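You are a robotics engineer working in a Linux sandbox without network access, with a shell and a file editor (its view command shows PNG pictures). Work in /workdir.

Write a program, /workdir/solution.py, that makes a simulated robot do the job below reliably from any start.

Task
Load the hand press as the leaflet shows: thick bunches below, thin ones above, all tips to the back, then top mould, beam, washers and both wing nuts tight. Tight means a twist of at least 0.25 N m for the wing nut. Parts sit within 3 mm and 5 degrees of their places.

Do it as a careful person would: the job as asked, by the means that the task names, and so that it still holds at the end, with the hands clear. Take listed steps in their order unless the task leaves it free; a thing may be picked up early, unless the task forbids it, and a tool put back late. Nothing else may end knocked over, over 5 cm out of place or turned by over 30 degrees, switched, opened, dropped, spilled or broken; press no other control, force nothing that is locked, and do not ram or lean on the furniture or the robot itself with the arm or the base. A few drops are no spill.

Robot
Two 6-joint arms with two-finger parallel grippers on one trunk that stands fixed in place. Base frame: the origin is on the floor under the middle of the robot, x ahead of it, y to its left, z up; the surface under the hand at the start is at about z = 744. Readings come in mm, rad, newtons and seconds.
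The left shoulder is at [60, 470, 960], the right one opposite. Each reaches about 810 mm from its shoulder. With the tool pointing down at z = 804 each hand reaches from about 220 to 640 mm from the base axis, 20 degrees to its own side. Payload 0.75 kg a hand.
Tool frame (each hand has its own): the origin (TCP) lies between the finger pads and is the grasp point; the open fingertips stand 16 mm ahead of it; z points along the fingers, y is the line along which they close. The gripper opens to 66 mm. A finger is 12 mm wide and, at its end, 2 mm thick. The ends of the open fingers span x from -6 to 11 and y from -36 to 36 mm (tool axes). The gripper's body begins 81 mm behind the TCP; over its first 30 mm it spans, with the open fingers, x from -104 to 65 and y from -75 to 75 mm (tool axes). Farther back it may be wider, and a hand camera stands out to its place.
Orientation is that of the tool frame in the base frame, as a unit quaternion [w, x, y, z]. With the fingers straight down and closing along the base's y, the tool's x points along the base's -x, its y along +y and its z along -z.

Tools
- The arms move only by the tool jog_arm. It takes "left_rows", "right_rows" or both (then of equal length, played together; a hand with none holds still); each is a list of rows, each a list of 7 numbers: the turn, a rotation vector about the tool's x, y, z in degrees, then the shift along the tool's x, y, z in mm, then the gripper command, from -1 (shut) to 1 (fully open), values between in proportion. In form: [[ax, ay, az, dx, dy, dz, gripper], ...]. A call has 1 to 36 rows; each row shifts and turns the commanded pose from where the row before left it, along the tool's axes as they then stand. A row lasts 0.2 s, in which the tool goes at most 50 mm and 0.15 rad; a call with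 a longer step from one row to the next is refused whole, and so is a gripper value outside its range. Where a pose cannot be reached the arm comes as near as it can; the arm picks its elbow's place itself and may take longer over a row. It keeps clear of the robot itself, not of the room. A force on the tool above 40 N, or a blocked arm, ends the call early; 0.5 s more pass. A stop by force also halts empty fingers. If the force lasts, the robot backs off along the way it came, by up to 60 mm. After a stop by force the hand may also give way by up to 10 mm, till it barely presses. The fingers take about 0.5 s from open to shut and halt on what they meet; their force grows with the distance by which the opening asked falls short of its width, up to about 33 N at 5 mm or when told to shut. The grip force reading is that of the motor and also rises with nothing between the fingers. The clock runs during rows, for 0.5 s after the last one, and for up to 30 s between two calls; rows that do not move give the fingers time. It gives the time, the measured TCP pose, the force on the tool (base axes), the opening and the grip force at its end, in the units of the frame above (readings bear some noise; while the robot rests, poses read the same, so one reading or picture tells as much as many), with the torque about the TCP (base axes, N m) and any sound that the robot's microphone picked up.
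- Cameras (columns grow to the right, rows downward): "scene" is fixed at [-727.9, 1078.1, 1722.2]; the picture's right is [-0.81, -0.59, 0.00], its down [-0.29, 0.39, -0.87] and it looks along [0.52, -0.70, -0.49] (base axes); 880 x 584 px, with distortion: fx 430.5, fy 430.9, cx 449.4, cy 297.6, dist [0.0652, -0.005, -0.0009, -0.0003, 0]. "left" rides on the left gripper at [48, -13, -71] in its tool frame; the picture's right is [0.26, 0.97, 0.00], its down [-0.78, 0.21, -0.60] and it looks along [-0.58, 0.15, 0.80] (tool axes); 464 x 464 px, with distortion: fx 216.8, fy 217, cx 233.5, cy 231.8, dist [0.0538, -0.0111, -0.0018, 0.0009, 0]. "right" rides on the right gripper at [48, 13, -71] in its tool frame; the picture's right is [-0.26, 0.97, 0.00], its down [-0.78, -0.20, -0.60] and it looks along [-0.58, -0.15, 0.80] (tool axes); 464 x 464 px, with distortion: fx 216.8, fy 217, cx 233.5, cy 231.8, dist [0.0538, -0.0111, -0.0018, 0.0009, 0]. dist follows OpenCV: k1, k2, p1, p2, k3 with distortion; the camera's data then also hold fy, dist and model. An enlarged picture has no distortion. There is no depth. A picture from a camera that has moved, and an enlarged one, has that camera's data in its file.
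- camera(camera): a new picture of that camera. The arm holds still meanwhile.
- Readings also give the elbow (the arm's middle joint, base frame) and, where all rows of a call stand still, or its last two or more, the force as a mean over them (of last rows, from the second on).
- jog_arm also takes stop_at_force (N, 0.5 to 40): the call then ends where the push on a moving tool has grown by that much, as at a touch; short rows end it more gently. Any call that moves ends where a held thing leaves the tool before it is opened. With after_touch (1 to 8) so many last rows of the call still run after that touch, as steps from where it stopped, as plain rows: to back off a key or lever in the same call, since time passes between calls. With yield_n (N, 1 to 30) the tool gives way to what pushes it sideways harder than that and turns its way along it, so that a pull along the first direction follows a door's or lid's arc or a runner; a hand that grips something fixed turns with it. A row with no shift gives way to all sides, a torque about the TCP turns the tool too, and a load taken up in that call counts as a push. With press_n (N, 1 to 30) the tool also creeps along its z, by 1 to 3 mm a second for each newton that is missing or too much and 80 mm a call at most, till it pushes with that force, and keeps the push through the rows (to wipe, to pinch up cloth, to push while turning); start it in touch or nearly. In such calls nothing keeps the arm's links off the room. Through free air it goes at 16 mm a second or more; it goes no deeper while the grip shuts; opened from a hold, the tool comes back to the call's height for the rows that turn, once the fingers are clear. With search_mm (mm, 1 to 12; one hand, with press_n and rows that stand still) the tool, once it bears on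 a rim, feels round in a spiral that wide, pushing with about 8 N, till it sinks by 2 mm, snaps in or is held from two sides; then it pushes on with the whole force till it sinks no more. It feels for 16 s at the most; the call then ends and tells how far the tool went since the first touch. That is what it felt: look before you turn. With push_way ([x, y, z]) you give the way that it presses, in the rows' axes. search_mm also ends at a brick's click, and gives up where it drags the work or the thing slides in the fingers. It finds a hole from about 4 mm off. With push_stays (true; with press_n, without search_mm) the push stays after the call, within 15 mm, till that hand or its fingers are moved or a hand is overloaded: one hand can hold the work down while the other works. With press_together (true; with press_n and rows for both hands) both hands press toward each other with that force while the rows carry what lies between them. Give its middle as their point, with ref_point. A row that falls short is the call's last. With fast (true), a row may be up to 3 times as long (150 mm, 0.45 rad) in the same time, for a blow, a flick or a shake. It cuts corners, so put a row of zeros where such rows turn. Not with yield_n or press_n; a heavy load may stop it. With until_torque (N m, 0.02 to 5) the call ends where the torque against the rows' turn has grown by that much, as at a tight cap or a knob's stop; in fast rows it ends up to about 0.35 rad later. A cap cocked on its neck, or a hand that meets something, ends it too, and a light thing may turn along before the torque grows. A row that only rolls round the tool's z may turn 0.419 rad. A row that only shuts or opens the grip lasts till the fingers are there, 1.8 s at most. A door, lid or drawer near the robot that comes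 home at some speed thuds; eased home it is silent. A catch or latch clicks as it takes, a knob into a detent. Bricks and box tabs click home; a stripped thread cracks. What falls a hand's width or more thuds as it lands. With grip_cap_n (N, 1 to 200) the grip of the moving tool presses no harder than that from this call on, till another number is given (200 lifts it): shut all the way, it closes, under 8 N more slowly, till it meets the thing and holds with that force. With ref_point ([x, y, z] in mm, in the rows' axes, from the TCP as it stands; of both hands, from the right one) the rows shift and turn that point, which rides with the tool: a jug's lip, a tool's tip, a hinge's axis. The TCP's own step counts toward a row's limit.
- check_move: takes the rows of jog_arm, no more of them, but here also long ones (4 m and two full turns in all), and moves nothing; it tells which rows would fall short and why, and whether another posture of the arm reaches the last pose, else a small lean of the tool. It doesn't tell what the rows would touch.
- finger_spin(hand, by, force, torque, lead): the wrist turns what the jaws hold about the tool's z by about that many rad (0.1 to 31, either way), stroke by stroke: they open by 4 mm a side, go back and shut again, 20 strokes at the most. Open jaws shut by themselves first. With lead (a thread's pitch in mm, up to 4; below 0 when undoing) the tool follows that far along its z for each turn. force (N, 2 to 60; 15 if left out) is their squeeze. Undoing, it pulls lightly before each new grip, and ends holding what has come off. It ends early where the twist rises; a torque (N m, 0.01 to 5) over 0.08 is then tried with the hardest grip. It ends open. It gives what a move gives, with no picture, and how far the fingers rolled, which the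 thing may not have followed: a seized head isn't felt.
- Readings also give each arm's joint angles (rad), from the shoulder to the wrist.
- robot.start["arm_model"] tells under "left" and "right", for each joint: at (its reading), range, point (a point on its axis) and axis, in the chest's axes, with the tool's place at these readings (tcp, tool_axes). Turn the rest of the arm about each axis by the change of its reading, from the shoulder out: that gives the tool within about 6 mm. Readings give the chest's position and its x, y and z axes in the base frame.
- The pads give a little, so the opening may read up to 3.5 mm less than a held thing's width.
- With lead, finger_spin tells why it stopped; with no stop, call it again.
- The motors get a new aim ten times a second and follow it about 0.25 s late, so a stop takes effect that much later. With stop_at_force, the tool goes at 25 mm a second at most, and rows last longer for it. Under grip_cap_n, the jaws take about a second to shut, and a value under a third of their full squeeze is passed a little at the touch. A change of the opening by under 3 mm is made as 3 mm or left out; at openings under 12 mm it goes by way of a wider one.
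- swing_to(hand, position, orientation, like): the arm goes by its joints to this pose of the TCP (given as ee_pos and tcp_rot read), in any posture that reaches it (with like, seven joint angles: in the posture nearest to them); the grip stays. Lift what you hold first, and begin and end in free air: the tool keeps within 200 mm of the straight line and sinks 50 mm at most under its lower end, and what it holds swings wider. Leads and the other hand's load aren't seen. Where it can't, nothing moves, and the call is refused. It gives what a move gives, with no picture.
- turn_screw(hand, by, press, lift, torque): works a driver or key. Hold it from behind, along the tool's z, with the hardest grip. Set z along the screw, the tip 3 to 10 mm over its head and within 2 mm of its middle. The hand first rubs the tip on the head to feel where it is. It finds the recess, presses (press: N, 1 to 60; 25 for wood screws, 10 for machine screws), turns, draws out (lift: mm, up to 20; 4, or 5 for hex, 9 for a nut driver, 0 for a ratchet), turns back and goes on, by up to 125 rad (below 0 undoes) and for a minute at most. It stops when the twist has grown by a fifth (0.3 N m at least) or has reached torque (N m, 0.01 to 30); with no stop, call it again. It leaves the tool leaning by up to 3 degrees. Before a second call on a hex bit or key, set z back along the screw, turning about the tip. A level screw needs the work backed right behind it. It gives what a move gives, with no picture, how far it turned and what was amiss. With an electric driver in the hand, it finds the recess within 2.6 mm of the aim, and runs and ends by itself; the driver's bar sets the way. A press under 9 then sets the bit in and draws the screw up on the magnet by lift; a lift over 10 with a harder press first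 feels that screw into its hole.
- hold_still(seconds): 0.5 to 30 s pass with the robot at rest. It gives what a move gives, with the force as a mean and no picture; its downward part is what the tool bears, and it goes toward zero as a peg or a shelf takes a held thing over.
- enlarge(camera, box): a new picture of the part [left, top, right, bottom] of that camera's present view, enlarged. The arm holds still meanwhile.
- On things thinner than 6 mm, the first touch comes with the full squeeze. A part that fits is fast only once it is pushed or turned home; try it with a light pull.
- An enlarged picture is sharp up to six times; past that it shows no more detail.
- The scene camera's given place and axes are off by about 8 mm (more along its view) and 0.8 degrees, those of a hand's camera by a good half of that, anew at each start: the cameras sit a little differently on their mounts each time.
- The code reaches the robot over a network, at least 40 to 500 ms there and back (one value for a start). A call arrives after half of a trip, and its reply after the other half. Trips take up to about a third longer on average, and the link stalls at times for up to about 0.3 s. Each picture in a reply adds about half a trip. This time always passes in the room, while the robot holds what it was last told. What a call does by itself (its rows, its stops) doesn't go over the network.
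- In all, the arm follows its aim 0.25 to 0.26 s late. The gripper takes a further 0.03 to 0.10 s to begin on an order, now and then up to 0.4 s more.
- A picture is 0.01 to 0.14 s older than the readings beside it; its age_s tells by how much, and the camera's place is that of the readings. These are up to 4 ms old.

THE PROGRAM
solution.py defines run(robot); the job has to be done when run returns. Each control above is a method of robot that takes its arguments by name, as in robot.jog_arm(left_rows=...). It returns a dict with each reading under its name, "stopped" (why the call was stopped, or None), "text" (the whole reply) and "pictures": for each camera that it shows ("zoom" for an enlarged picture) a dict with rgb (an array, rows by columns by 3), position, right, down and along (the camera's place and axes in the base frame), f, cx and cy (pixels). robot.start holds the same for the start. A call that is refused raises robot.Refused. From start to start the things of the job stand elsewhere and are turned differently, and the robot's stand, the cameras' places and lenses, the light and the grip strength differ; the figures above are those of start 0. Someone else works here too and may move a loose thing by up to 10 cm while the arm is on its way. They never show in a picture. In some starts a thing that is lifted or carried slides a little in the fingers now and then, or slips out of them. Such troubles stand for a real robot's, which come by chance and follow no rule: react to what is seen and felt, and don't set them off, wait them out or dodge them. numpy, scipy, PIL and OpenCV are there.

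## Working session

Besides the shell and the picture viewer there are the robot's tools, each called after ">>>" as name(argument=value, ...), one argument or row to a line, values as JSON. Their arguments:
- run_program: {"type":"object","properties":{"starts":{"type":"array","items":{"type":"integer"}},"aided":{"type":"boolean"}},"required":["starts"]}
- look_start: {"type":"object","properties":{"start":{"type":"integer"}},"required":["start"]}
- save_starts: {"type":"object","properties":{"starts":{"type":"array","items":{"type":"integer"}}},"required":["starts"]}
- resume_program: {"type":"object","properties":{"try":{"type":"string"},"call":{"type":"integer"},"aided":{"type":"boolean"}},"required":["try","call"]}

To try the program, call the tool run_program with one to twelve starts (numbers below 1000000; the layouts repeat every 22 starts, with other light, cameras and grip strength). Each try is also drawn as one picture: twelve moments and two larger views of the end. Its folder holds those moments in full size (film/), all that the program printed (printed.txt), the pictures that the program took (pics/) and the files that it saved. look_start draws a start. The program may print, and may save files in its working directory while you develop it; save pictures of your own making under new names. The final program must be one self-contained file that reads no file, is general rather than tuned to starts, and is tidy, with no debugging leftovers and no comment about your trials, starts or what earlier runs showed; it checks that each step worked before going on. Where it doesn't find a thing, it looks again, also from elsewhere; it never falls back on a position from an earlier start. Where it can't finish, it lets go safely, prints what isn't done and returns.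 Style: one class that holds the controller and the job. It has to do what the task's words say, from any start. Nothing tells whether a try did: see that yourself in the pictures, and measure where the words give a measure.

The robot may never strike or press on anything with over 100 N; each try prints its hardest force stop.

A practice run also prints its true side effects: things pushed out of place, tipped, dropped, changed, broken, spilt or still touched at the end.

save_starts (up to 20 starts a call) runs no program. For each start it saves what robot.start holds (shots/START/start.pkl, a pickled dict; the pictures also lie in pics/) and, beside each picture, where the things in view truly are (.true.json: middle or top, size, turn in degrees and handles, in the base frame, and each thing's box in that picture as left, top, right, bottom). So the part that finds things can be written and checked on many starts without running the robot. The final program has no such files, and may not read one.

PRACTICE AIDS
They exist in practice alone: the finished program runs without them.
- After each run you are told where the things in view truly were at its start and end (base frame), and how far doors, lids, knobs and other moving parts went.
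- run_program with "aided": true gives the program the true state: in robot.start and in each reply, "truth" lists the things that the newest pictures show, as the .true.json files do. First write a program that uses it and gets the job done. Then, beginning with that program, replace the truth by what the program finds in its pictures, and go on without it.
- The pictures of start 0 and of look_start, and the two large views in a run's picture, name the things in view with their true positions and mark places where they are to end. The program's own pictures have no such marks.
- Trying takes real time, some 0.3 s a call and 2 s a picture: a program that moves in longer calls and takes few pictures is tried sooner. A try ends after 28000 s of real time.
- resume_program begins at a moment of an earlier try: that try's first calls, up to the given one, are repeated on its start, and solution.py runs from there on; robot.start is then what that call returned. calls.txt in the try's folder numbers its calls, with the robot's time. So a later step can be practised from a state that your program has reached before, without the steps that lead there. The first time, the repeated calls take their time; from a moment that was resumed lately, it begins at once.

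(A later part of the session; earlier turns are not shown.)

```bash
cd /workdir && sed -n 520,1040p solution.py
```

```text
        self.arms = {}
        for hand in HANDS:
            model = robot.start["arm_model"][hand]
            shoulder = np.round(np.add(model["point"][1], robot.start["chest position"]))
            arm = Record(shoulder=shoulder, limits=np.array(model["range"])[JOINTS] + np.outer(SPARE, (1, -1)),
                         error=np.zeros(len(ARM_SPREAD)), load=0.0,
                         grip=OPEN, held=None)
            self.arms[hand] = arm
            arm.q = self.read_joints(hand)
            tool = self.chain(hand, arm.q)[0]
            arm.command = frame(tool[:3, 3] + 9 * Z, DOWN)
            camera = self.stated_pose(robot.start["pictures"][hand])
            arm.mount = inverse(tool) @ camera
            arm.lens = self.optics(robot.start["pictures"][hand])
            side = SIDE[hand]
            arm.survey = [self.solve(hand, frame(row[:3], pointing(*np.radians(row[3:]))))
                          for row in np.multiply(SURVEY, (1, side, 1, side, 1, side))]
        self.table = USUAL_TABLE
        self.things, self.mishaps = [], []

    # ------------------------------------------------------------------ kinematics

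    def chain(self, hand, q):
        """The tool's pose as the motors see it, and a point and the axis of each joint."""
        sign, shoulder = -SIDE[hand], self.arms[hand].shoulder
        waist = rot_z(sign * q[0])
        elbow = shoulder + waist @ rot_y(q[1]) @ UPPER_ARM
        forearm = waist @ rot_y(q[1] + q[2]) @ rot_z(sign * q[3])
        wrist = elbow + FOREARM * forearm[:, 2]
        tool = forearm @ rot_y(q[4]) @ rot_z(sign * q[5])
        points = np.array([shoulder, shoulder, elbow, wrist, wrist, wrist])
        axes = np.array([sign * Z, waist[:, 1], waist[:, 1], sign * forearm[:, 2], forearm[:, 1],
                         sign * tool[:, 2]])
        return frame(wrist + WRIST * tool[:, 2], tool), points, axes

    def base_error(self, hand, error):
        shoulder, tilt = self.arms[hand].shoulder, rot([error[15], error[16], 0])
        return frame(shoulder + error[12:15] - tilt @ shoulder, tilt)

    def tool_at(self, hand, q, error=None):
        """Where the tool truly is at these joint readings."""
        error = self.arms[hand].error if error is None else error
        return self.base_error(hand, error) @ self.chain(hand, q + error[:6])[0]

    def tool(self, hand):
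        return self.tool_at(hand, self.arms[hand].q)

    def mount(self, hand, error=None):
        """The hand camera's true pose in the tool's frame."""
        error = self.arms[hand].error if error is None else error
        return moved(self.arms[hand].mount, error[6:9], error[9:12])

    def solve_all(self, hand, poses, flex):
        """The joint readings that truly put the tool at each pose, or NaN where it is out of reach.

        The sign of `flex` says which way the wrist is to be bent.
        """
        arm, sign, flex = self.arms[hand], -SIDE[hand], np.sign(flex)
        poses = inverse(self.base_error(hand, arm.error)) @ poses
        wrist = poses[:, :3, 3] - WRIST * poses[:, :3, 2] - arm.shoulder
        upper, crank = norm(UPPER_ARM), np.arctan2(UPPER_ARM[0], UPPER_ARM[2])
        cosine = np.clip((norm(wrist) ** 2 - upper ** 2 - FOREARM ** 2) / (2 * upper * FOREARM), -1, 1)
        bend, waist = np.arccos(cosine), heading(wrist.T)
        lean = (np.arctan2(norm(wrist[:, :2]), wrist[:, 2])
                - np.arctan2(FOREARM * np.sin(bend), upper + FOREARM * cosine))
        m = Rotation.from_euler("zy", -np.c_[waist, lean + bend]).as_matrix() @ poses[:, :3, :3]
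        q = np.c_[sign * waist, lean - crank, bend + crank, sign * heading(flex * m[:, :, 2].T),
                  flex * np.arccos(np.clip(m[:, 2, 2], -1, 1)),
                  sign * np.arctan2(flex * m[:, 2, 1], -flex * m[:, 2, 0])] - arm.error[:6]
        within = np.all((q > arm.limits[:, 0]) & (q < arm.limits[:, 1]), 1)
        q[~within | (np.abs(cosine) > 0.997) | (flex * q[:, 4] < 0.15)] = np.nan
        return q

    def solve(self, hand, pose, flex=1):
        q = self.solve_all(hand, pose[None], flex)[0]
        return None if np.isnan(q[0]) else q

    def read_joints(self, hand):
        """The joint angles, sharpened by the finer readings of the tool's and the elbow's places."""
        q = np.array(self.reading[hand + "_joint angles"])[JOINTS]
        pose, points, axes = self.chain(hand, q)
        turn = Rotation.from_quat(np.roll(self.reading[hand + "_tcp_rot"], -1)).as_matrix()
        elbow = np.cross(axes, points[2] - points).T * [1, 1, 0, 0, 0, 0]
        slopes = np.vstack([np.cross(axes, pose[:3, 3] - points).T, axes.T, elbow, np.eye(6)])
        misses = np.r_[gap(pose, frame(self.reading[hand + "_ee_pos"], turn)),
                       self.reading[hand + "_elbow"] - points[2], np.zeros(6)]
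        noise = np.repeat([0.05, 0.0007, 0.05, 0.0006, 0.0006], 3)
        return q + np.linalg.lstsq(slopes / noise[:, None], misses / noise, rcond=None)[0]

    # ------------------------------------------------------------------ motion

    def call(self, name, **arguments):
        try:
            reply = getattr(self.robot, name)(**arguments)
        except self.robot.Refused as refusal:
            raise Trouble(str(refusal)) from refusal
        if "left_ee_pos" in reply:
            self.reading = reply
            for hand, arm in self.arms.items():
                arm.q = self.read_joints(hand)
                if arm.held:
                    arm.held.pose = self.tool(hand) @ arm.hold
        return reply

    def opening(self, hand):
        return self.reading[hand + "_opening"]

    def row(self, hand, pose):
        """The jog row that takes a hand's commanded pose to this one."""
        arm = self.arms[hand]
        step = inverse(arm.command) @ pose
        turn, shift = np.degrees(rotvec(step)).round(1), step[:3, 3].round(1)
        arm.command = arm.command @ frame(shift, rot(np.radians(turn)))
        return np.r_[turn, shift, 2 * arm.grip / OPEN - 1].tolist()

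    def drive(self, aims, **options):
        """Plays joint aims on one or both hands, a row each unless that is too far."""
        poses = [[self.arms[hand].command for hand in aims]]
        for joints in zip(*aims.values()):
            pairs = [(last, self.chain(hand, q)[0]) for last, hand, q in zip(poses[-1], aims, joints)]
            count = 1 + int(np.max(norm([gap(*pair).reshape(2, 3) for pair in pairs]) / (48, 0.14)))
            poses += [[blend(*pair, (k + 1) / count) for pair in pairs] for k in range(count)]
        for first in range(1, len(poses), 36):
            rows = {hand + "_rows": [self.row(hand, step[k]) for step in poses[first:first + 36]]
                    for k, hand in enumerate(aims)}
            reply = self.call("jog_arm", **rows, **options)
            if reply["stopped"] or "out of reach" in reply["text"]:
                for hand in aims:
                    arm = self.arms[hand]
                    arm.command = self.chain(hand, self.aim(hand, arm.q, 0))[0]
                raise Trouble(reply["stopped"] or "the arm fell short")

    def aim(self, hand, q, way):
        """The aim that brings the joints to q against the arm's weight, its load and its friction."""
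        arm = self.arms[hand]
        tool, points, axes = self.chain(hand, q)
        sag = (SAG * np.cross(axes, apply(tool, -100 * Z) - points)[:, 2]
               + arm.load / STIFFNESS * np.cross(axes, tool[:3, 3] - points)[:, 2])
        return q + sag + way * (SLACK + np.abs(sag) * [0, 0.52, 0, 0, 0, 0])

    def follow(self, paths, free=True, rest=0, **options):
        """Follows joint paths. In free air, what is missed at the end corrects later aims."""
        aims, ways = {}, {}
        for hand, path in paths.items():
            path = self.eased(self.arms[hand], path, free) if len(paths) == 1 else path
            ways[hand] = self.friction_ways(self.arms[hand].q, path)
            aims[hand] = [self.aim(hand, q, way) for q, way in zip(path, ways[hand])]
            aims[hand] += aims[hand][-1:] * rest
        self.drive(aims, **options)
        for hand, path in paths.items():
            arm, aim = self.arms[hand], aims[hand][-1]
            if free and np.abs(path[-1] - arm.q).max() < 0.2:
                miss = 0.6 * np.abs(ways[hand][-1]) * np.clip(path[-1] - arm.q, -0.03, 0.03)
                arm.command = arm.command @ inverse(self.chain(hand, aim)[0]) @ self.chain(hand, aim - miss)[0]

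    @staticmethod
    def eased(arm, path, free):
        """A path on which a stretched arm goes slowly and does not move shoulder and elbow against each other.

        Their friction together would read as a force that stops the arm, so the rising one goes first.
        """
        steps = [arm.q]
        for a, b in zip([arm.q, *path], path):
            pace = 0.25 if free and min(a[2], b[2]) > 0.95 + 0.07 * arm.load else 0.05
            for q in np.linspace(a, b, 2 + int(abs(b[2] - a[2]) / pace))[1:]:
                step = (q - steps[-1]) * (0, 1, 1, 0, 0, 0)
                if free and step[1] * step[2] < 0 and q[2] < (0.8 + 0.09 * arm.load if step[2] > 0 else 0.72):
                    steps += [np.where(step > 0, steps[-1], q)] * 2 + [q]
                steps.append(q)
        return steps[1:]

    @staticmethod
    def friction_ways(start, path, width=0.0015):
        """For each step and joint, the side (-1 to 1) from which the joint is being dragged."""
        way, ways = np.zeros(6), []
        for step in np.diff([start, *path], axis=0):
            way = np.clip(way + step / width, -1, 1)
            if step[1:3].any():
                way[1:3] = np.where(step[1:3] != 0, way[1:3], 0.7 * way[2:0:-1])
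            ways.append(way)
        return np.array(ways)

    def joint_line(self, hand, start, goal, count=None):
        """A straight path in joint space, in steps that fit into jog rows."""
        return list(np.linspace(start, goal, (count or self.row_count(hand, start, goal)) + 1)[1:])

    def row_count(self, hand, start, goal):
        poses = [self.chain(hand, q)[0] for q in np.linspace(start, goal, 7)]
        steps = np.array([gap(a, b) for a, b in zip(poses, poses[1:])])
        return int(6 * max(norm(steps[:, :3]).max() / 26, norm(steps[:, 3:]).max() / 0.1)) + 1

    def straight(self, hand, start, goal, step=25.0):
        """A straight path of the tool from joint angles to a pose."""
        begin, path = self.tool_at(hand, start), [start]
        way = gap(begin, goal)
        count = int(max(norm(way[:3]) / step, norm(way[3:]) / 0.08)) + 1
        for share in np.arange(1, count + 1) / count:
            q = self.solve(hand, blend(begin, goal, share), start[4])
                raise Trouble("a pose is out of reach")
            path.append(q)
        return path[1:]

    def persist(self, hand, find_path, **options):
        """Follows a path. After a stop, as by the joints' friction, it finds the path anew and goes slower."""
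        for attempt in range(4):
            stops = [self.arms[hand].q, *find_path()]
            path = [q for a, b in zip(stops, stops[1:]) for q in self.joint_line(hand, a, b, 3 if attempt else 1)]
            try:
                return self.follow({hand: path}, **options)
            except Trouble as trouble:
                if attempt == 3 or not self.still_holds(hand):
                    raise trouble

    def still_holds(self, hand):
        return not self.arms[hand].held or self.opening(hand) > 1

    def glide(self, hand, goal, step=25.0, **options):
        self.persist(hand, lambda: self.straight(hand, self.arms[hand].q, goal, step), **options)

    def settle(self, hand, goal, across=1.0, height=1.5, tries=5):
        """Brings the tool to a pose and corrects it till it is that near."""
        held = self.arms[hand].held
        span = 0.7 * held.shape.size if held else 40
        for tried in range(tries + 1):
            miss = gap(self.tool(hand), goal)
            if tried > 1 and norm(miss[:3]) > 13:
                raise Trouble("the hand is held up")
            if tried == tries or max(norm(miss[:2]), norm(miss[3:]) * span) < across and abs(miss[2]) < height:
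                return
            self.glide(hand, goal, 12, rest=1)

    def bear(self, hand, wrenches):
        """Leans on what the tool touches with each force (N) and torque (N mm) in turn, a row each."""
        q = self.arms[hand].q
        tool, points, axes = self.chain(hand, q)
        torques = wrenches @ np.vstack([np.cross(axes, tool[:3, 3] - points).T, axes.T])
        leans = np.clip(torques / STIFFNESS, -0.1, 0.1)
        self.drive({hand: [self.aim(hand, q, np.clip(lean / 0.003, -1, 1)) + lean for lean in leans]})

    def set_grip(self, hand, opening, rows=3, **options):
        self.arms[hand].grip = opening
        still = [0.0] * 6 + [2 * opening / OPEN - 1]
        self.call("jog_arm", **{hand + "_rows": [still] * rows}, **options)

    # ------------------------------------------------------------------ pictures

    @staticmethod
    def stated_pose(picture):
        axes = np.column_stack([picture["right"], picture["down"], picture["along"]])
        return frame(picture["position"], Rotation.from_matrix(axes).as_matrix())

    @staticmethod
    def optics(picture):
        return Record(focal=np.array([picture["f"], picture.get("fy", picture["f"])]),
                      centre=np.array([picture["cx"], picture["cy"]]) - 0.5,
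                      dist=np.array(picture.get("dist", np.zeros(5)), float))

    def make_view(self, hand, picture):
        """A picture together with the joint readings and the true camera pose that go with it."""
        arm = self.arms[hand]
        pose, points, axes = self.chain(hand, arm.q)
        slopes = np.vstack([np.cross(axes, pose[:3, 3] - points).T, 200 * axes.T])
        drift = gap(pose, self.stated_pose(picture) @ inverse(arm.mount)) * np.repeat([1, 200], 3)
        q = arm.q + np.linalg.solve(slopes.T @ slopes + 900 * np.eye(6), slopes.T @ drift)
        view = Record(hand=hand, q=q, rgb=np.ascontiguousarray(picture["rgb"], np.uint8),
                      opening=self.opening(hand), pose=self.tool_at(hand, q) @ self.mount(hand),
                      blockers=[PLATFORM, *self.arm_solids(OTHER[hand])], **vars(self.optics(picture)))
        return self.prepare(view)

    def prepare(self, view):
        view.blur = max(1.0, np.sqrt(view.focal[0] / 400))
        view.light = cv2.GaussianBlur((view.rgb / np.float32(255)) ** 2, (0, 0), 0.8 * view.blur)
        view.free, view.play = self.past_fingers(view), np.zeros(6)
        return view

    def look(self, hand):
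        return self.make_view(hand, self.call("camera", camera=hand)["pictures"][hand])

    def lens(self, hand):
        """A hand's camera as it stands now, without a picture."""
        return Record(**vars(self.arms[hand].lens), pose=self.tool(hand) @ self.mount(hand))

    def zoom(self, hand, points, margin):
        """An enlarged picture that holds these points with a margin."""
        pixels = self.project(self.lens(hand), np.vstack([points + margin * way for way in (X, -X, Y, -Y, Z, -Z)]))
        low, high = pixels.min(0), pixels.max(0)
        size = max((high - low).max(), PICTURE / 6)
        if size > 0.8 * PICTURE:
            return self.look(hand)
        corner = np.clip((low + high - size) / 2, 0, PICTURE - size)
        reply = self.call("enlarge", camera=hand, box=[int(v) for v in (*corner, *(corner + size))])
        return self.make_view(hand, reply["pictures"]["zoom"])

    @staticmethod
    def project(view, points):
        """The pixels at which points show. Those behind the camera land far outside."""
        local = (np.asarray(points, float) - view.pose[:3, 3]) @ view.pose[:3, :3]
        flat = local[..., :2] / np.maximum(local[..., 2:], 0.05 * norm(local)[..., None] + 1e-6)
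        return PressLoader.distort(view, flat) * view.focal + view.centre

    @staticmethod
    def distort(view, flat):
        k1, k2, p1, p2, _ = view.dist
        x, y = np.moveaxis(np.clip(flat, -1.5, 1.5), -1, 0)
        r2 = np.minimum(x * x + y * y, 2.5)
        return flat * (1 + k1 * r2 + k2 * r2 * r2)[..., None] + np.stack(
            [2 * p1 * x * y + p2 * (r2 + 2 * x * x), 2 * p2 * x * y + p1 * (r2 + 2 * y * y)], -1)

    def undistort(self, view, pixels):
        flat = seen = (np.asarray(pixels, float) - view.centre) / view.focal
        for _ in range(6):
            flat = flat + seen - self.distort(view, flat)
        return flat

    def rays(self, view, pixels):
        flat = self.undistort(view, pixels)
        return unit(flat @ view.pose[:3, :2].T + view.pose[:3, 2])

    def outline(self, view, points):
        """The outline of a convex solid in a view."""
        return cv2.convexHull(np.round(self.project(view, points)).astype(np.int32))

    def past_fingers(self, view):
        """The mask of the pixels that the hand's own fingers leave free."""
        free = np.ones(view.rgb.shape[:2], np.uint8)
        for finger in self.hand_solids(view.pose @ inverse(self.mount(view.hand)), view.opening)[:2]:
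            cv2.fillConvexPoly(free, self.outline(view, finger.corners), 0)
        return cv2.erode(free, np.ones((5, 5), np.uint8), iterations=1 + round(2 * view.blur ** 2),
                         borderValue=0)

    # ------------------------------------------------------------------ calibration

    def camera_slopes(self, view):
        """How a view's camera shifts and turns with each calibrated value of its arm."""
        tool, points, axes = self.chain(view.hand, view.q + self.arms[view.hand].error[:6])
        eye, slopes = view.pose[:3, 3], np.zeros((6, len(ARM_SPREAD)))
        slopes[:, :6] = np.vstack([np.cross(axes, eye - points).T, axes.T])
        slopes[:, 6:12] = block_diag(tool[:3, :3], tool[:3, :3])
        slopes[:5, 12:] = np.eye(5)
        slopes[:3, 15:] = np.cross([X, Y], eye - points[0]).T
        return slopes

    def features(self, view):
        free = cv2.erode(view.free, np.ones((15, 15), np.uint8))
        finder = cv2.SIFT_create(1500, 3, 0.012, 10, 1.6, cv2.CV_32F, True)
        spots, looks = finder.detectAndCompute(cv2.cvtColor(view.rgb, cv2.COLOR_RGB2GRAY), free)
        pixels = np.array([spot.pt for spot in spots]).reshape(-1, 2)
        looks = np.zeros((0, 128), np.float32) if looks is None else looks
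        return Record(flat=self.undistort(view, pixels), rays=self.rays(view, pixels),
                      looks=np.sqrt(looks / looks.sum(1)[:, None]), eye=view.pose[:3, 3],
                      size=np.array([spot.size for spot in spots]))

    @staticmethod
    def match(a, b):
        """The indices of the features that two views have in common."""
        none = np.zeros((2, 0), int)
        if min(len(a.looks), len(b.looks)) < 15:
            return none
        likeness = a.looks @ b.looks.T
        own, mate = np.arange(len(likeness)), likeness.argmax(1)
        best, mutual = likeness[own, mate], likeness.argmax(0)[mate] == own
        likeness[own, mate] = 0
        skewed = np.abs(np.cross(a.rays, b.rays[mate]) @ unit(a.eye - b.eye))
        own = own[mutual & (1 - best < 0.62 * (1 - likeness.max(1))) & (skewed < 0.14)]
        if len(own) < 14:
            return none
        agree = cv2.findEssentialMat(a.flat[own], b.flat[mate[own]], np.eye(3), cv2.RANSAC,
                                     0.99, 0.005)[1]
        if agree is None or agree.sum() < 12:
            return none
        own = own[agree.ravel() > 0]
        return np.array([own, mate[own]])

    def sightings(self, views):
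        """Features seen from three or more places, and first guesses of where they are."""
        found = [self.features(view) for view in views]
        first = np.cumsum([0] + [len(f.flat) for f in found])
        pairs = np.hstack([self.match(a, b) + [[first[i]], [first[j]]]
                           for i, a in enumerate(found) for j, b in enumerate(found[:i])])
        links = coo_matrix((np.ones(pairs.shape[1]), pairs), shape=(first[-1], first[-1]))
        track = connected_components(links, directed=False)[1]
        kept = np.bincount(track)[track] >= 3
        flat, rays, size = (np.concatenate([getattr(f, name) for f in found])[kept]
                            for name in ("flat", "rays", "size"))
        seen = Record(view=np.repeat(np.arange(len(views)), np.diff(first))[kept], flat=flat,
                      point=np.unique(track[kept], return_inverse=True)[1],
                      weight=1 / (1 + (size / 6) ** 2))
        eyes = np.array([f.eye for f in found])[seen.view]
        guess = eyes + rays * np.clip(-300 / np.minimum(rays[:, 2:], -0.01), 100, 900)
        across = np.eye(3) - rays[:, :, None] * rays[:, None]
        seen.places = np.linalg.solve(
            totals(seen.point, across + 0.02 * np.eye(3)),
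            totals(seen.point, across @ eyes[..., None] + 0.02 * guess[..., None]))[..., 0]
        return seen

    @staticmethod
    def feature_terms(seen, views, scale):
        """The normal equations that the sightings give for the poses of all cameras."""
        poses, focal = np.array([view.pose for view in views])[seen.view], views[0].focal[0]
        turned, offsets = poses[:, :3, :3].swapaxes(1, 2), seen.places[seen.point] - poses[:, :3, 3]
        local = (turned @ offsets[..., None])[..., 0]
        depth = np.maximum(local[:, 2:], 30)
        flat = local[:, :2] / depth
        seen.miss = focal * (seen.flat - flat)
        weight = 10 * seen.weight * (local[:, 2] > 30) / (1 + (norm(seen.miss) / scale) ** 2) ** 2
        by_point = focal / depth[..., None] * (turned[:, :2] - flat[..., None] * turned[:, 2:])
        terms = np.concatenate([by_point, -by_point, by_point @ skew(offsets), seen.miss[..., None]], 2)
        terms = weight[:, None, None] * terms.swapaxes(1, 2) @ terms
        of_point, of_view = totals(seen.point, terms), totals(seen.view, terms, len(views))
        mixed = np.zeros((len(views), len(of_point), 6, 3))
        np.add.at(mixed, (seen.view, seen.point), terms[:, 3:9, :3])
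        ease = np.linalg.inv(of_point[:, :3, :3] + 1e-4 * np.eye(3))
        seen.drag, mixed = (m.swapaxes(1, 2).reshape(6 * len(views), -1) for m in (mixed @ ease, mixed))
        seen.places += (ease @ of_point[:, :3, 9:])[..., 0]
        return (block_diag(*of_view[:, 3:9, 3:9]) - seen.drag @ mixed.T,
                of_view[:, 3:9, 9].ravel() - seen.drag @ of_point[:, :3, 9].ravel())

    def calibrate(self, views, seen, scales, things=()):
        """Adjusts both arms' errors till all views agree and the given things lie on one level."""
        size, count = len(ARM_SPREAD), 6 * len(views)
        spread = np.r_[ARM_SPREAD, ARM_SPREAD, np.tile(VIEW_SPREAD, len(views)),
                       np.full(3 * len(things) + 1, 100)]
        for scale in scales:
            state = np.concatenate([*(self.arms[hand].error for hand in HANDS),
                                    *(view.play for view in views), np.zeros(3 * len(things) + 1)])
            cameras = np.eye(count, len(state), 2 * size)
            cameras[:, :2 * size] = np.vstack([
                np.kron(np.eye(2)[HANDS.index(view.hand)], self.camera_slopes(view)) for view in views])
            stiff, pull = self.feature_terms(seen, views, scale)
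            stiff = cameras.T @ stiff @ cameras + np.diag(spread ** -2)
            pull = cameras.T @ pull - state / spread ** 2
            slides = np.zeros((len(things), 6, len(state)))
            for k, (thing, slide) in enumerate(zip(things, slides)):
                slide[[2, 0, 1, 5], [-1, -3 * k - 2, -3 * k - 3, -3 * k - 4]] = 1
                for view, camera in zip(views, np.split(cameras, len(views))):
                    terms = self.edge_terms(view, thing, thing.pose, 1)
                    link = slide - lever(thing.pose[:3, 3] - view.pose[:3, 3]) @ camera
                    stiff, pull = stiff + link.T @ terms.stiff @ link, pull + link.T @ terms.pull
            step = np.linalg.solve(stiff, pull)
            seen.places -= (cameras @ step @ seen.drag).reshape(-1, 3)
            state += step
            self.table += step[-1]
            self.arms["left"].error, self.arms["right"].error = state[:size], state[size:2 * size]
            for thing, slide in zip(things, slides):
                thing.pose = moved(thing.pose, *np.split(slide @ step, 2))
            for view, view.play in zip(views, state[2 * size:][:count].reshape(-1, 6)):
                view.pose = moved(self.tool_at(view.hand, view.q) @ self.mount(view.hand),
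                                  *np.split(view.play, 2))

    # ------------------------------------------------------------------ fitting edges

    @staticmethod
    def hidden(points, eye, solids):
        """Which points are hidden from the eye by one of the solids."""
        hidden = np.zeros(len(points), bool)
        for body in solids:
            near = points @ body.planes[:, :3].T + body.planes[:, 3] + 0.4
            far = body.planes[:, :3] @ eye + body.planes[:, 3] + 0.4
            doubtful = ~np.any((near > 0) & (far > 0), 1)
            if doubtful.any():
                near = near[doubtful]
                share = near / (near - far + 1e-9)
                hidden[doubtful] |= np.where(near > 0, share, 0).max(1) < np.where(far > 0, share, 1).min(1)
        return hidden

    def shown_edges(self, view, thing, pose):
        """The edge samples that a view can show: their places, pixels and outward normals."""
        edges = thing.shape.edges
        points = apply(pose, edges[:, :3])
        along, walls = edges[:, 3:6] @ pose[:3, :3].T, edges[:, 6:9] @ pose[:3, :3].T
        to_eye = view.pose[:3, 3] - points
        points = points + edges[:, 9:] * unit(np.cross(along, to_eye))
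        pixels = self.project(view, points)
        normals = unit(self.project(view, points + 0.1 * along) - pixels)[:, ::-1] * [-1, 1]
        face = np.sum(to_eye * walls, 1) <= 0
        wall = np.sum(to_eye * np.cross(walls, along), 1) > 0
        width = np.abs(np.sum((self.project(view, points + walls) - pixels) * normals, 1))
        normals[~face] *= -1
        shown = (face ^ wall) | (face & wall & (width > 3.5 * view.blur) & (not thing.matt))
        shown &= sample(view.free, pixels[None], cv2.INTER_NEAREST)[0] > 0
        shown[shown] = ~self.hidden(points[shown], view.pose[:3, 3], view.blockers
                                    + placed(thing.shape.solids, pose) + thing.screens)
        return points[shown], pixels[shown], normals[shown]

    def probe(self, view, thing, pose, reach):
        """The picture's contrast across each shown edge, and how the edge moves with the pose."""
        points, pixels, normals = self.shown_edges(view, thing, pose)
        if len(points) < 6:
            return None
        scale = view.focal[0] / np.median((points - view.pose[:3, 3]) @ view.pose[:3, 2])
        span = max(2 * view.blur, reach * scale)
        steps = np.arange(-span - 3 * view.blur, span + 3.1 * view.blur, 0.5 * view.blur)
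        line = pixels[:, None] + steps[:, None] * normals[:, None]
        aside = 2 * view.blur * normals[:, None, ::-1] * [-1, 1]
        profile = np.abs(sum(sample(view.light, line + k * aside, cv2.INTER_CUBIC) for k in (-1, 0, 1))) / 3
        shade = 128 * profile / np.sqrt(profile.mean(1, keepdims=True) + 0.01)
        change, trust = shade[:, 6:-3] - shade[:, 3:-6], sample(view.free, line[:, 4:-5]).astype(float)
        if thing.matt:
            tint = np.log(profile + 0.001) @ thing.shape.tint / 2
            inner, outer, own = tint[:, :-9], tint[:, 9:], np.percentile(tint[:, steps < 0], 80)
            trust *= np.clip((inner - outer) / 0.35, 0, 1) * np.clip(2 - (own - inner) / 0.35, 0, 1)
            change = 3 * change - 2 * change.mean(2, keepdims=True)
        shifts = self.project(view, points[:, None] + 0.1 * np.eye(3)) - pixels[:, None]
        slopes = 10 * np.sum(shifts * normals[:, None], 2)
        return Record(rise=norm(change), trust=trust, steps=(steps[9:] + steps[:-9]) / 2, span=span, scale=scale,
                      slopes=np.hstack([slopes, np.cross(points - pose[:3, 3], slopes)]))

    @staticmethod
    def nearest_edges(probe):
        """How far from each sample the picture has an edge, and whether it has one."""
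        rise, steps, inner, trust = probe.rise, probe.steps, probe.rise[:, 1:-1], probe.trust[:, 1:-1]
        peaks = (inner >= rise[:, :-2]) & (inner >= rise[:, 2:]) & (inner > 9) & (trust > 0.3)
        best = 1 + np.argmax(peaks * trust * np.sqrt(inner) * np.exp(-(steps[1:-1] / probe.span) ** 2 / 2), 1)
        before, top, after = (rise[np.arange(len(best)), best + k] for k in (-1, 0, 1))
        fine = (steps[1] - steps[0]) / 2 * (before - after) / np.minimum(before - 2 * top + after, -1e-3)
        return np.where(peaks.any(1), steps[best] + fine, 0), peaks.any(1)

    def search(self, thing, pose, views, spread, reach=20):
        """The step from a rough pose, in units of its spread, after which most edges meet contrast."""
        probes = [probe for view in views if (probe := self.probe(view, thing, pose, reach))]
```

```bash
cd /workdir && sed -n 1040,1520p solution.py
```

```text
        probes = [probe for view in views if (probe := self.probe(view, thing, pose, reach))]
        if not probes:
            return np.zeros(6)
        steps, dice = np.linspace(-reach, reach, 81), np.random.default_rng(0)
        merit = np.array([np.interp(steps * p.scale, p.steps, row) for p in probes
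                          for row in p.trust / (1 + (25 / (p.rise + 1e-3)) ** 2)])
        chosen = dice.permutation(len(merit))[:600]
        merit, slopes = merit[chosen], np.vstack([p.slopes / p.scale for p in probes])[chosen] @ spread * 40 / reach
        best = np.zeros((1, 6))
        for share in (1, 0.5, 0.25, 0.12, 0.06):
            tries = dice.normal(best[dice.integers(len(best), size=700)], share)
            soft = cv2.GaussianBlur(merit, (0, 1), 3 * share) - 0.5 * cv2.GaussianBlur(merit, (0, 1), 10)
            columns = np.clip(tries @ slopes.T + 40.5, 0, 80).astype(int)
            best = tries[np.argsort(-soft[np.arange(len(soft)), columns].sum(1))[:15]]
        return best[0]

    def edge_terms(self, view, thing, pose, reach):
        """The normal equations that one view gives for a thing's pose, and how many edges it met."""
        probe = self.probe(view, thing, pose, reach)
        if not probe:
            return Record(stiff=np.zeros((6, 6)), pull=np.zeros(6), met=0, shown=0)
        miss, found = self.nearest_edges(probe)
        weight = found / (1 + (2.5 * miss / probe.span) ** 2) / (0.5 + 0.2 * probe.scale) ** 2
        return Record(stiff=probe.slopes.T * weight @ probe.slopes, pull=probe.slopes.T * weight @ miss,
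                      met=np.sum(found & (np.abs(miss) < probe.span / 2)), shown=len(miss))

    def fit(self, thing, pose, views, spread, reaches=(3, 2, 1, 1), first=np.zeros(6)):
        """Moves a pose till a thing's edges lie on those in the views.

        `spread` says how far the pose may be off. The result holds the pose, the share of the
        shown edges that were met, their number, and a merit by which fits compare.
        """
        state = np.r_[first, np.zeros(6 * len(views))]
        for reach in reaches:
            stiff, pull, met, shown = np.eye(len(state)), -state, 0, 0
            for k, view in enumerate(views):
                link = spread @ np.eye(6, len(state))
                ray = pose[:3, 3] - view.pose[:3, 3]
                link[:, 6 * k + 6:6 * k + 12] = lever(ray) * VIEW_SPREAD
                link[:3, 6 * k + 6:6 * k + 9] += RANGE_SPREAD * np.outer(ray, unit(ray))
                terms = self.edge_terms(view, thing, moved(pose, *np.split(link @ state, 2)), reach)
                stiff, pull = stiff + link.T @ terms.stiff @ link, pull + link.T @ terms.pull
                met, shown = met + terms.met, shown + terms.shown
            state += np.linalg.solve(stiff, pull)
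        return Record(pose=moved(pose, *np.split(spread @ state[:6], 2)), share=met / max(shown, 1), met=met,
                      merit=met - 2 * (shown - met))

    def anchor(self, view):
        """Lines a view up on the press and what is stacked on it."""
        spread, start, state = 4 * VIEW_SPREAD, view.pose, np.zeros(6)
        stack = [thing for thing in self.of_kind(*LAYERS) if thing.done]
        for thing in stack:
            thing.screens = self.obstacles([thing])
        for reach in (3, 2, 1, 1):
            stiff, pull = np.diag(spread ** -2), -state / spread ** 2
            for thing in stack:
                terms = self.edge_terms(view, thing, thing.pose, reach)
                link = -lever(thing.pose[:3, 3] - start[:3, 3])
                stiff, pull = stiff + link.T @ terms.stiff @ link, pull + link.T @ terms.pull
            state += np.linalg.solve(stiff, pull)
            view.pose = moved(start, *np.split(state, 2))

    def best_fit(self, thing, poses, views, spread, reach=12):
        """The best fit at or near any of some rough poses."""
        starts = [(poses[0], np.zeros(6)), *((pose, self.search(thing, pose, views, spread, reach)) for pose in poses)]
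        fits = [self.fit(thing, pose, views, spread, first=first) for pose, first in starts]
        return max(fits, key=lambda fit: fit.merit)

    # ------------------------------------------------------------------ finding things

    def top_view(self, views, places):
        """The colours of a grid of places in the views that are nearest to them."""
        tones, weights = 1e-6 * tone(MAT), 1e-6
        for view in views:
            pixels = self.project(view, places)
            weight = (sample(view.free, pixels, cv2.INTER_NEAREST)
                      * (300 / norm(places - view.pose[:3, 3])) ** 10)[..., None]
            tones, weights = tones + weight * tone(sample(view.rgb, pixels)), weights + weight
        return np.float32(np.exp(tones / weights) - 8)

    @staticmethod
    def match_patches(shape, places, colours, foot):
        """The pose at which a flat thing's coloured patches best match a top view."""
        step = places[0, 1, 0] - places[0, 0, 0]
        reach = int((np.hypot(*shape.patches[0][1:3]) + 20) / step)
        window = step * grid((-reach,) * 2, (reach + 1,) * 2, 1, 0)[..., :2]
        grey = colours.mean(2, keepdims=True)
        padded = cv2.copyMakeBorder(colours - 0.6 * grey, *[reach] * 4, cv2.BORDER_REPLICATE)
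        padded += np.random.default_rng(0).normal(0, 4, padded.shape).astype(np.float32)
        found, upright = [], shape is SHAPES["leaflet"]
        for yaw in np.radians(np.arange(-120, -56, 4) if upright else np.arange(-180, 0, 4)):
            local = window @ rot_z(yaw)[:2, :2]
            model, mask = np.full((*window.shape[:2], 3), MAT, np.float32), np.zeros(window.shape[:2], bool)
            for x, half_x, half_y, colour in shape.patches:
                outside = (np.abs(local - (x, 0)) - (half_x, half_y)).max(2)
                model += np.clip(0.5 - outside / step, 0, 1)[..., None] * (colour - model)
                mask |= outside < 16
            if upright:
                mask &= local[..., 1] < 0
            model -= 0.6 * model.mean(2, keepdims=True)
            scores = cv2.matchTemplate(padded, model, cv2.TM_CCOEFF_NORMED, mask=mask.astype(np.uint8))
            _, score, _, (column, row) = cv2.minMaxLoc(scores)
            found.append((score, frame([*places[row, column, :2], foot], rot_z(yaw))))
        return max(found, key=lambda f: f[0])[1]

    def ground(self, places, things, margin=0):
        """The height of the table, or of the highest of these things, at each place."""
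        heights = np.full(places.shape[:-1], self.table)
        for thing in things:
            flat = inverse(level(thing.pose, 0))
            local = apply(flat, places)[..., :2]
            for body in placed(thing.shape.solids, flat @ thing.pose):
                low, high = body.corners.min(0), body.corners.max(0)
                under = np.all((local > low[:2] - margin) & (local < high[:2] + margin), -1)
                heights[under] = np.maximum(heights[under], high[2])
        return heights

    def grounded(self, shape, pose):
        """The pose, raised out of the table if it has been measured too low."""
        return moved(pose, max(self.table - np.percentile(apply(pose, shape.skin)[:, 2], 5), 0) * Z)

    def resting(self, thing, pose, below):
        """The pose in which a thing comes to lie on the things below it."""
        flat, points = level(pose, self.table), thing.shape.skin
        rises = self.ground(apply(flat, points), below) - self.table - points[:, 2]
        faces = ConvexHull([*np.c_[points[:, :2], rises], -100 * Z]).equations
        face = max(faces[faces[:, 2] > 0.3], key=lambda face: face[3] / face[2])
        return flat @ frame(-face[3] / face[2] * Z, rot(np.cross(Z, face[:3]) * (1, thing.kind in LAYERS, 0)))

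    def of_kind(self, *kinds):
        return [thing for thing in self.things if thing.kind in kinds]

    def on_bench(self, places, margin=0):
        """Which places lie over the bench to which the press is bolted."""
        return np.all(np.abs(apply(inverse(self.press.pose), places)[..., :2]) + margin < BENCH, -1)

    def bench_grid(self, step, middle=np.zeros(3), span=np.inf):
        """A grid just over the bench, or over its part round a place."""
        corners = apply(self.press.pose, box(0, *BENCH, 1).corners)
        return grid(np.maximum(corners.min(0) - 30, middle - span), np.minimum(corners.max(0) + 30, middle + span),
                    step, self.table + 10)

    def find_flat(self, thing, views, places, foot=0.0):
        """Finds a large flat thing that lies this high over the table. What stands higher is painted out first."""
        others = [other for other in self.of_kind(*FLAT) if other is not thing]
        colours = self.top_view(views, places + foot * Z)
        colours[self.ground(places, others, 4) > self.table + foot + 1] = MAT
        pose = self.match_patches(thing.shape, places, colours, self.table + foot)
        return self.best_fit(thing, [pose], views, leeway(ROUGH), 20)

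    def find_fallen(self, thing, views, places):
        """The pose of a large flat thing that may lie on others or lean on them. A mould may seem a groove off."""
        others = [other for other in self.things if other is not thing]
        stack = self.ground(self.press.middle[None], [other for other in self.of_kind(*LAYERS) if other.done])[0]

        def best_near(poses):
            rests = [self.resting(thing, pose, below)
                     for pose in poses for below in (others, set(others) - {self.press})]
            poses += [self.best_fit(thing, [pose], self.nearest_views(views, pose[:3, 3]), 1.5 * leeway(ASKEW), 20).pose
                      for pose in rests]
            return max(poses, key=lambda pose: self.fit(thing, pose, views, leeway(ROUGH) / 9, [1]).merit)

        best = best_near([self.find_flat(thing, views, places + 12 * Z, foot).pose
                          for foot in (0, 20, stack - self.table)])
        return best_near([best @ frame(along * X) for along in (0, -GROOVE, GROOVE)])

    @staticmethod
    def spots(shape, places, colours, open_, count):
        """The level poses at which a top view best shows a blot of a small thing's size and tint."""
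        step, (radius, half) = places[0, 1, 0] - places[0, 0, 0], shape.spot
        reach, tint = int((half + 10) / step), tone(colours) @ np.float32(shape.tint)
        window = step * grid((-reach,) * 2, (reach + 1,) * 2, 1, 0)[..., :2]
        yaws, scores = np.radians(np.arange(0, 180, 5 if half > radius else 180)), []
        for yaw in yaws:
            local = window @ rot_z(yaw)[:2, :2]
            outside = norm(np.maximum(np.abs(local) - (0, half - radius), 0)) - radius
            quarters = [np.all(local * signs >= 0, 2) for signs in product((1, -1), repeat=2)]
            parts = [(quarter & (outside < -1), quarter & (outside > 1) & (outside < 8)) for quarter in quarters]
            contrasts = [cv2.filter2D(tint, -1, inner / inner.sum() - ring / ring.sum()) for inner, ring in parts]
            scores.append((np.mean(contrasts, 0) + np.min(contrasts, 0)) / 2)
        best, turn, found = np.max(scores, 0) * open_, yaws[np.argmax(scores, 0)], []
        while len(found) < count and best.max() > 0.15:
            cell = np.unravel_index(best.argmax(), best.shape)
            pose = frame(places[cell], rot_z(turn[cell]))
            found.append((best[cell], pose))
            best[np.all(np.abs(apply(inverse(pose), places)[..., :2]) < (1.7 * radius, half + 10), 2)] = 0
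        return found

    def nearest_views(self, views, place, count=5):
        """The views that show a place largest."""
        showing = [view for view in views
                   if sample(view.free, self.project(view, [[place]]), cv2.INTER_NEAREST).any()]
        return sorted(showing, key=lambda view: norm(view.pose[:3, 3] - place) / view.focal[0])[:count]

    def likeness(self, thing, pose, views):
        """How well, from 0 to 1, the colour that views show at a pose suits a thing."""
        points = apply(pose, 0.8 * thing.shape.skin + 0.2 * thing.shape.middle)
        pixels = [self.project(view, [points]) for view in views]
        colours = [sample(view.rgb, at)[sample(view.free, at) > 0] for view, at in zip(views, pixels)]
        return alike(tone(np.vstack([*colours, MAT])).mean(0), thing.shape)

    def find_small(self, thing, views, places, count, overhang=-6):
        """Fits of a small thing to its likeliest spots that no other thing takes up, the best first.

        With an overhang, the thing may lean on what it lies on or jut out that far from it.
        The bench's rim looks like a bunch, but for going on beyond its ends.
        """
        shape, fits, others = thing.shape, [], [other for other in self.things if other is not thing]
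        below = [other for other in others if other.kind in shape.lies_on]
        beside = [other for other in others if other not in below]
        places = np.dstack([places[..., :2], self.ground(places, below, overhang) + 9])
        colours = self.top_view(views, places)
        open_ = (self.on_bench(places) * (self.ground(places, beside, shape.spot[0] - 4) == self.table)
                 * cv2.dilate(alike(tone(colours), shape), np.ones((9, 9))))
        thing.screens = self.obstacles([thing, *self.of_kind("rack", "board")])
        for score, spot in self.spots(shape, places, colours, open_, count + 12):
            near, heights = self.nearest_views(views, spot[:3, 3]), self.ground(apply(spot, shape.skin), below)
            if not near or sum(fit.worth > min(0.24, 0.25 * score) for fit in fits) >= count:
                continue
            spot = level(spot, np.minimum(heights, np.median(heights) + 12).mean())
            guesses = list(spot @ shape.rests)
            if overhang > 0 and thing.kind in BUNCHES:
                guesses = [self.resting(thing, guess @ frame(along * Y), below)
                           for guess in guesses for along in (-15, 0, 15)]
            if overhang > 0 and thing.kind == "wing nut" and len(fits) < 2:
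                foot = np.r_[spot[:2, 3], self.ground(spot[None, :3, 3], below)]
                guesses += self.tumbled(thing, foot, near[:3])
            fit = self.best_fit(thing, guesses, near, leeway(shape.loose, spot))
            own, *beyond = (self.likeness(thing, fit.pose @ frame(along * Y), near) for along in (0, -125, 125))
            fit.worth = (score * fit.share * fit.met / len(shape.edges) / len(near)
                         * (own - 0.4 * sum(beyond) * (thing.kind in BUNCHES) * ~self.on_bench(spot[:3, 3], 45)))
            fit.pose = self.grounded(shape, fit.pose)
            fits = self.distinct(thing, sorted([*fits, fit], key=lambda fit: -fit.worth))
        return fits

    def tumbled(self, thing, place, views):
        """The likeliest poses of a small thing that may lie any way up on a place."""
        poses = [frame(place + up * Z, turn) @ frame(-thing.shape.middle)
                 for up in (10, 18) for turn in Rotation.random(160, up).as_matrix()]
        for count in (12, 4):
            fits = [self.best_fit(thing, [pose], views, leeway(thing.shape.loose)) for pose in poses]
            poses = [fit.pose for fit in sorted(fits, key=lambda fit: -fit.met)[:count]]
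        return poses

    def distinct(self, thing, fits):
        """The fits that are neither another known thing nor the same as an earlier fit."""
        taken, kept = [other.middle for other in self.of_kind(*SMALL) if other is not thing], []
        for fit in fits:
            if all(distance(thing.shape.solids[0], apply(inverse(fit.pose), place))[0] > 3 for place in taken):
                taken.append(apply(fit.pose, thing.shape.middle))
                kept.append(fit)
        return kept

    # ------------------------------------------------------------------ keeping clear

    def obstacles(self, skip=()):
        return [body for thing in self.things if thing not in skip
                for body in placed(thing.shape.solids, thing.pose)]

    def surroundings(self, hand):
        """All that an arm has to keep clear of."""
        return self.obstacles([self.arms[hand].held]) + self.arm_solids(OTHER[hand])

    @staticmethod
    def clearance(points, obstacles, enough=40.0):
        """How near the points come to the obstacles."""
        gaps = ([body.bounds for body in obstacles] - np.r_[points.max(0), -points.min(0)]).max(1)
        for k in np.argsort(gaps):
            if gaps[k] > max(enough, 0):
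                break
            enough = min(enough, distance(obstacles[k], points).min())
        return enough

    @staticmethod
    def hand_solids(tool, opening):
        return [*placed([FINGER], tool @ frame(Y * opening / 2)),
                *placed([FINGER], tool @ frame(-Y * opening / 2, np.diag([1, -1, 1]))), *placed(PALM, tool)]

    @staticmethod
    def fingers(opening):
        finger = FINGER_SKIN + Y * opening / 2
        return np.vstack([finger, finger * [1, -1, 1]])

    def arm_solids(self, hand):
        _, points, axes = self.chain(hand, self.arms[hand].q)
        along = unit(points[3] - points[2])
        forearm = frame(points[2], np.column_stack([np.cross(axes[2], along), axes[2], along]))
        return self.hand_solids(self.tool(hand), self.opening(hand)) + placed([FOREARM_SOLID], forearm)

    def arm_room(self, hand, q, opening, obstacles):
        """The free room round an arm. Its bulky parts need more of it than its fingers."""
        tool = self.tool_at(hand, q)
        read, joints, _ = self.chain(hand, q)
        fingers, palm = apply(tool, self.fingers(opening)), apply(tool, PALM_SKIN)
        rods = apply(inverse(tool) @ self.press.pose, RODS)
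        rods[:, 1] = np.abs(rods[:, 1])
        return min(self.clearance(rods - Y * opening / 2, [FINGER]) - 10, self.clearance(rods, PALM) - 11,
                   self.clearance(fingers, obstacles), 3 * (fingers[:, 2].min() - self.table),
                   self.clearance(palm, obstacles) - 4, palm[:, 2].min() - self.table - 4,
                   distance(PLATFORM, apply(read, np.vstack([PALM_SKIN, self.fingers(opening)]))).min() - 8,
                   self.clearance(np.linspace(*joints[2:4], 7), obstacles, 90) - 50,
                   norm(palm[:, :2] - joints[0, :2]).min() - 85)

    def travel_room(self, hand, q, obstacles):
        """The free room round an arm and what it holds."""
        arm = self.arms[hand]
        least = self.arm_room(hand, q, max(arm.grip, self.opening(hand)), obstacles)
        if arm.held:
            load = apply(self.tool_at(hand, q) @ arm.hold, arm.held.shape.skin)
            least = min(least, self.clearance(load, [*obstacles, PLATFORM]), load[:, 2].min() - self.table)
        return least

    def raised(self, hand, q, rise):
        """Joint angles with the tool that much higher, drawn in where the reach needs it."""
        tool = self.tool_at(hand, q)
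        inward = unit((self.arms[hand].shoulder - tool[:3, 3]) * [1, 1, 0])
        for draw in (0, 0.25, 0.5, 1):
            higher = self.solve(hand, moved(tool, rise * (Z + draw * inward)), q[4])
            if higher is not None and np.abs(higher - q).max() < 1.2:
                return higher
        return q

    def exits(self, hand, q):
        """Postures by way of which an arm may leave this one: raised, backed off or drawn in."""
        tool = self.tool_at(hand, q)
        ways = unit(np.array([self.arms[hand].shoulder - tool[:3, 3], -tool[:3, 2], -X]) * [1, 1, 0])
        shifts = [up * Z + back for up in (15, 55, 110, 180) for back in (0 * Z, *(55 * ways), *(130 * ways))]
        exits = self.solve_all(hand, np.array([moved(tool, shift) for shift in shifts]), q[4])
        return exits[np.abs(exits - q).max(1) < 1.6]

    def low_stops(self, hand, start, goal):
        """Postures between two others that keep a held thing low and the same way up."""
        hold = self.arms[hand].hold
        a, b = (self.tool_at(hand, q) @ hold for q in (start, goal))
        heights = (min(a[2, 3], b[2, 3]) + 30, self.table + ROD_TOP + 45)
        poses = np.vstack([frame((*place, height)) @ turns(Z, range(0, 360, 24)) @ frame(rotation=b[:3, :3])
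                           for place in np.linspace(a[:2, 3], b[:2, 3], 4) for height in heights])
        stops = np.vstack([self.solve_all(hand, poses @ inverse(hold), flex) for flex in (1, -1)])
        return stops[self.strain(hand, stops) < 20]

    def burden(self, hand, stops):
        """What it costs to carry a thing from each stop to each other: tilted, high, or raised at a far reach."""
        arm, sign = self.arms[hand], -SIDE[hand]
        tools = np.array([self.tool_at(hand, q) for q in stops])
        places = (tools @ arm.hold)[:, :3, 3]
        excess = np.maximum([self.overload(hand, tool, arm.load, place) for tool, place in zip(tools, places)], 0)
        cost = (0.1 * np.maximum(excess, excess[:, None]) * np.maximum(stops[:, None, 1] - stops[:, 1], 0)
                + np.maximum(places[:, 2] - self.table - 180, 0) / 60)
        for share in (0.25, 0.5, 0.75, 1):
            q = (share * stops + (1 - share) * stops[:, None]).reshape(-1, 6)
            up = Rotation.from_euler("ZYZ", q[:, 3:] * (sign, 1, sign)).apply(arm.hold[:3, 2])
            upright = up[:, 2] * np.cos(q[:, 1] + q[:, 2]) - up[:, 0] * np.sin(q[:, 1] + q[:, 2])
            cost += 2 * arm.load * (arm.held.kind in LAYERS) * (1 - upright.reshape(cost.shape))
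        return cost

    def route(self, hand, goal):
        """A short path through free air to these joint angles, slower where it is tight."""
        arm, start, obstacles = self.arms[hand], self.arms[hand].q, self.surroundings(hand)
        ends = [(self.chain(hand, q)[0], self.travel_room(hand, q, obstacles)) for q in (start, goal)]
        folded = [np.r_[q[0], -0.3, bend, q[3:]] for q in np.linspace(start, goal, 3) for bend in (1.2, 1.8)]
        stops = np.vstack([start, goal, self.exits(hand, start), self.exits(hand, goal), folded,
                           *(self.low_stops(hand, start, goal) if arm.held else ())])
        costs = 0.1 + norm((stops - stops[:, None]) * (1, 1, 0.7, 0.4, 0.4, 0.3))
        costs += self.burden(hand, stops) if arm.held else 0

        def clear(q, care):
            tool = self.chain(hand, q)[0]
            needs = (min(room - 2, 0.7 * room) + 0.15 * care * norm(gap(end, tool) * np.repeat([1, 50], 3))
                     for end, room in ends)
            return self.travel_room(hand, q, obstacles) >= min(25 * care, *needs)

        @cache
        def passable(a, b, care):
            line = np.linspace(stops[a], stops[b], 2 * self.row_count(hand, stops[a], stops[b]) + 1)
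            return all(clear(q, care) for q in np.random.default_rng(0).permutation(line))

        for care in (1, 0.3):
            lengths = np.where([clear(q, care) for q in stops], costs, np.inf)
            while (before := dijkstra(lengths, indices=0, return_predecessors=True)[1])[1] >= 0:
                path, k = [], 1
                while k and passable(before[k], k, care):
                    path, k = self.joint_line(hand, stops[before[k]], stops[k]) + path, before[k]
                if not k:
                    return [q for a, b in zip([start, *path], path) for q in np.linspace(
                        a, b, 3 if self.travel_room(hand, (a + b) / 2, obstacles) < 20 else 2)[1:]]
                lengths[before[k], k] = np.inf
        raise Trouble("no free way for the arm")

    def travel(self, hand, goal):
        """Takes an arm through free air to these joint angles. If it is stuck, it rises for the next attempt."""
        try:
            self.persist(hand, lambda: self.route(hand, goal), rest=1)
        except Trouble:
            self.mishaps.append(self.tool_at(hand, goal))
            if not self.arms[hand].held:
                self.lift(hand)
            raise

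    def approach(self, hand, goal):
        """Takes a free hand to these joint angles and opens it there, where its fingers have room."""
        self.travel(hand, goal)
        if self.arms[hand].grip < OPEN:
            self.set_grip(hand, OPEN, 1)

    def lift(self, hand):
        arm = self.arms[hand]
        goal = self.raised(hand, arm.q, HOVER)
        self.persist(hand, lambda: self.joint_line(hand, arm.q, goal), rest=1)

    def nearer_hand(self, place):
        return min(HANDS, key=lambda hand: norm(self.arms[hand].shoulder - place))

    def parked(self, hand):
        return np.abs(self.arms[hand].q - PARKED)[:5].max() < 0.1

    def park(self, hand):
        """Takes an arm out of the other one's way."""
        if not self.parked(hand):
            self.travel(hand, np.r_[PARKED[:5], np.clip(self.arms[hand].q[5], -1.5, 1.5)])

    def face(self, hand, thing, range_, side=Z, near=None):
        """Turns a hand's camera on a thing, with a free line of sight and as nearly from the given side as it can."""
        arm, obstacles, fars = self.arms[hand], self.surroundings(hand), np.array([1, 1.25, 1.6, 2.1])
        poses = np.vstack([frame(thing.middle) @ LOOKS @ frame((0.24 * far - 48, 0, 71 - far))
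                           for far in (range_ + thing.shape.size) * fars])
        q, eyes = self.solve_all(hand, poses, 1), (poses @ self.mount(hand))[:, :3, 3]
        costs = (5 * norm(unit(eyes - thing.middle) - unit(side)) + 3 * np.repeat(fars, len(LOOKS))
                 + self.ill_fated(poses) / 4 + 0.3 * self.strain(hand, q)
                 + 0.3 * np.abs(q - (arm.q if near is None else near)).sum(1))
        top = apply(thing.pose, thing.shape.skin[::1 + len(thing.shape.skin) // 30])
        top[:, 2] = top[:, 2].max()
        screens, best, least = [PLATFORM, *self.obstacles([thing])], None, np.inf
        for k in np.argsort(costs):
            if not costs[k] < least:
                break
            room = self.arm_room(hand, q[k], OPEN, obstacles)
            cost = costs[k] + max(30 - room, 0) / 3 + 20 * max(self.hidden(top, eyes[k], screens).mean() - 0.15, 0)
            if room > 12 and cost < least:
                best, least = q[k], cost
        if best is None:
            raise Trouble(f"no hand can look at the {thing.kind}")
        self.approach(hand, best)

    # ------------------------------------------------------------------ the survey

    def look_round(self):
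        """Pictures of the whole table from both hands."""
        views = []
        for hand in HANDS if self.things else ():
            self.park(hand)
            self.arms[hand].grip = OPEN
        for k in range(len(SURVEY)):
            goals = {hand: arm.survey[k] for hand, arm in self.arms.items()}
            count = max(self.row_count(hand, self.arms[hand].q, goals[hand]) for hand in HANDS)
            self.follow({hand: self.joint_line(hand, self.arms[hand].q, goals[hand], count)
                         for hand in HANDS}, rest=2)
            views += [self.look(hand) for hand in HANDS]
        return views

    def take_stock(self, views):
        seen = self.sightings(views)
        self.calibrate(views, seen, np.repeat([20, 8, 3, 1, 0.6], 5))
        for view in views:
            view.free = self.past_fingers(view)
        for kind in LAYERS:
            thing = Thing(kind, None)
            pose = self.find_flat(thing, views, grid(*REACH, 5, self.table + 22)).pose
            if not self.things:
                self.table = pose[2, 3]
            thing.pose = level(pose, self.table)
            self.things.append(thing)
        self.calibrate(views, seen, [0.6] * 6, self.things)
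        self.middle, self.press, self.top, self.beam = self.things
        self.press.done = True
        for kind in ("leaflet", "board", "rack", "rack"):
            places = self.bench_grid(6)
            if kind == "leaflet":
                places = grid((0, -400), (500, 400), 6, 6) + self.press.pose[:3, 3]
            thing = Thing(kind, None)
            thing.pose = level(self.find_flat(thing, views, places).pose, self.table)
            self.things.append(thing)
```

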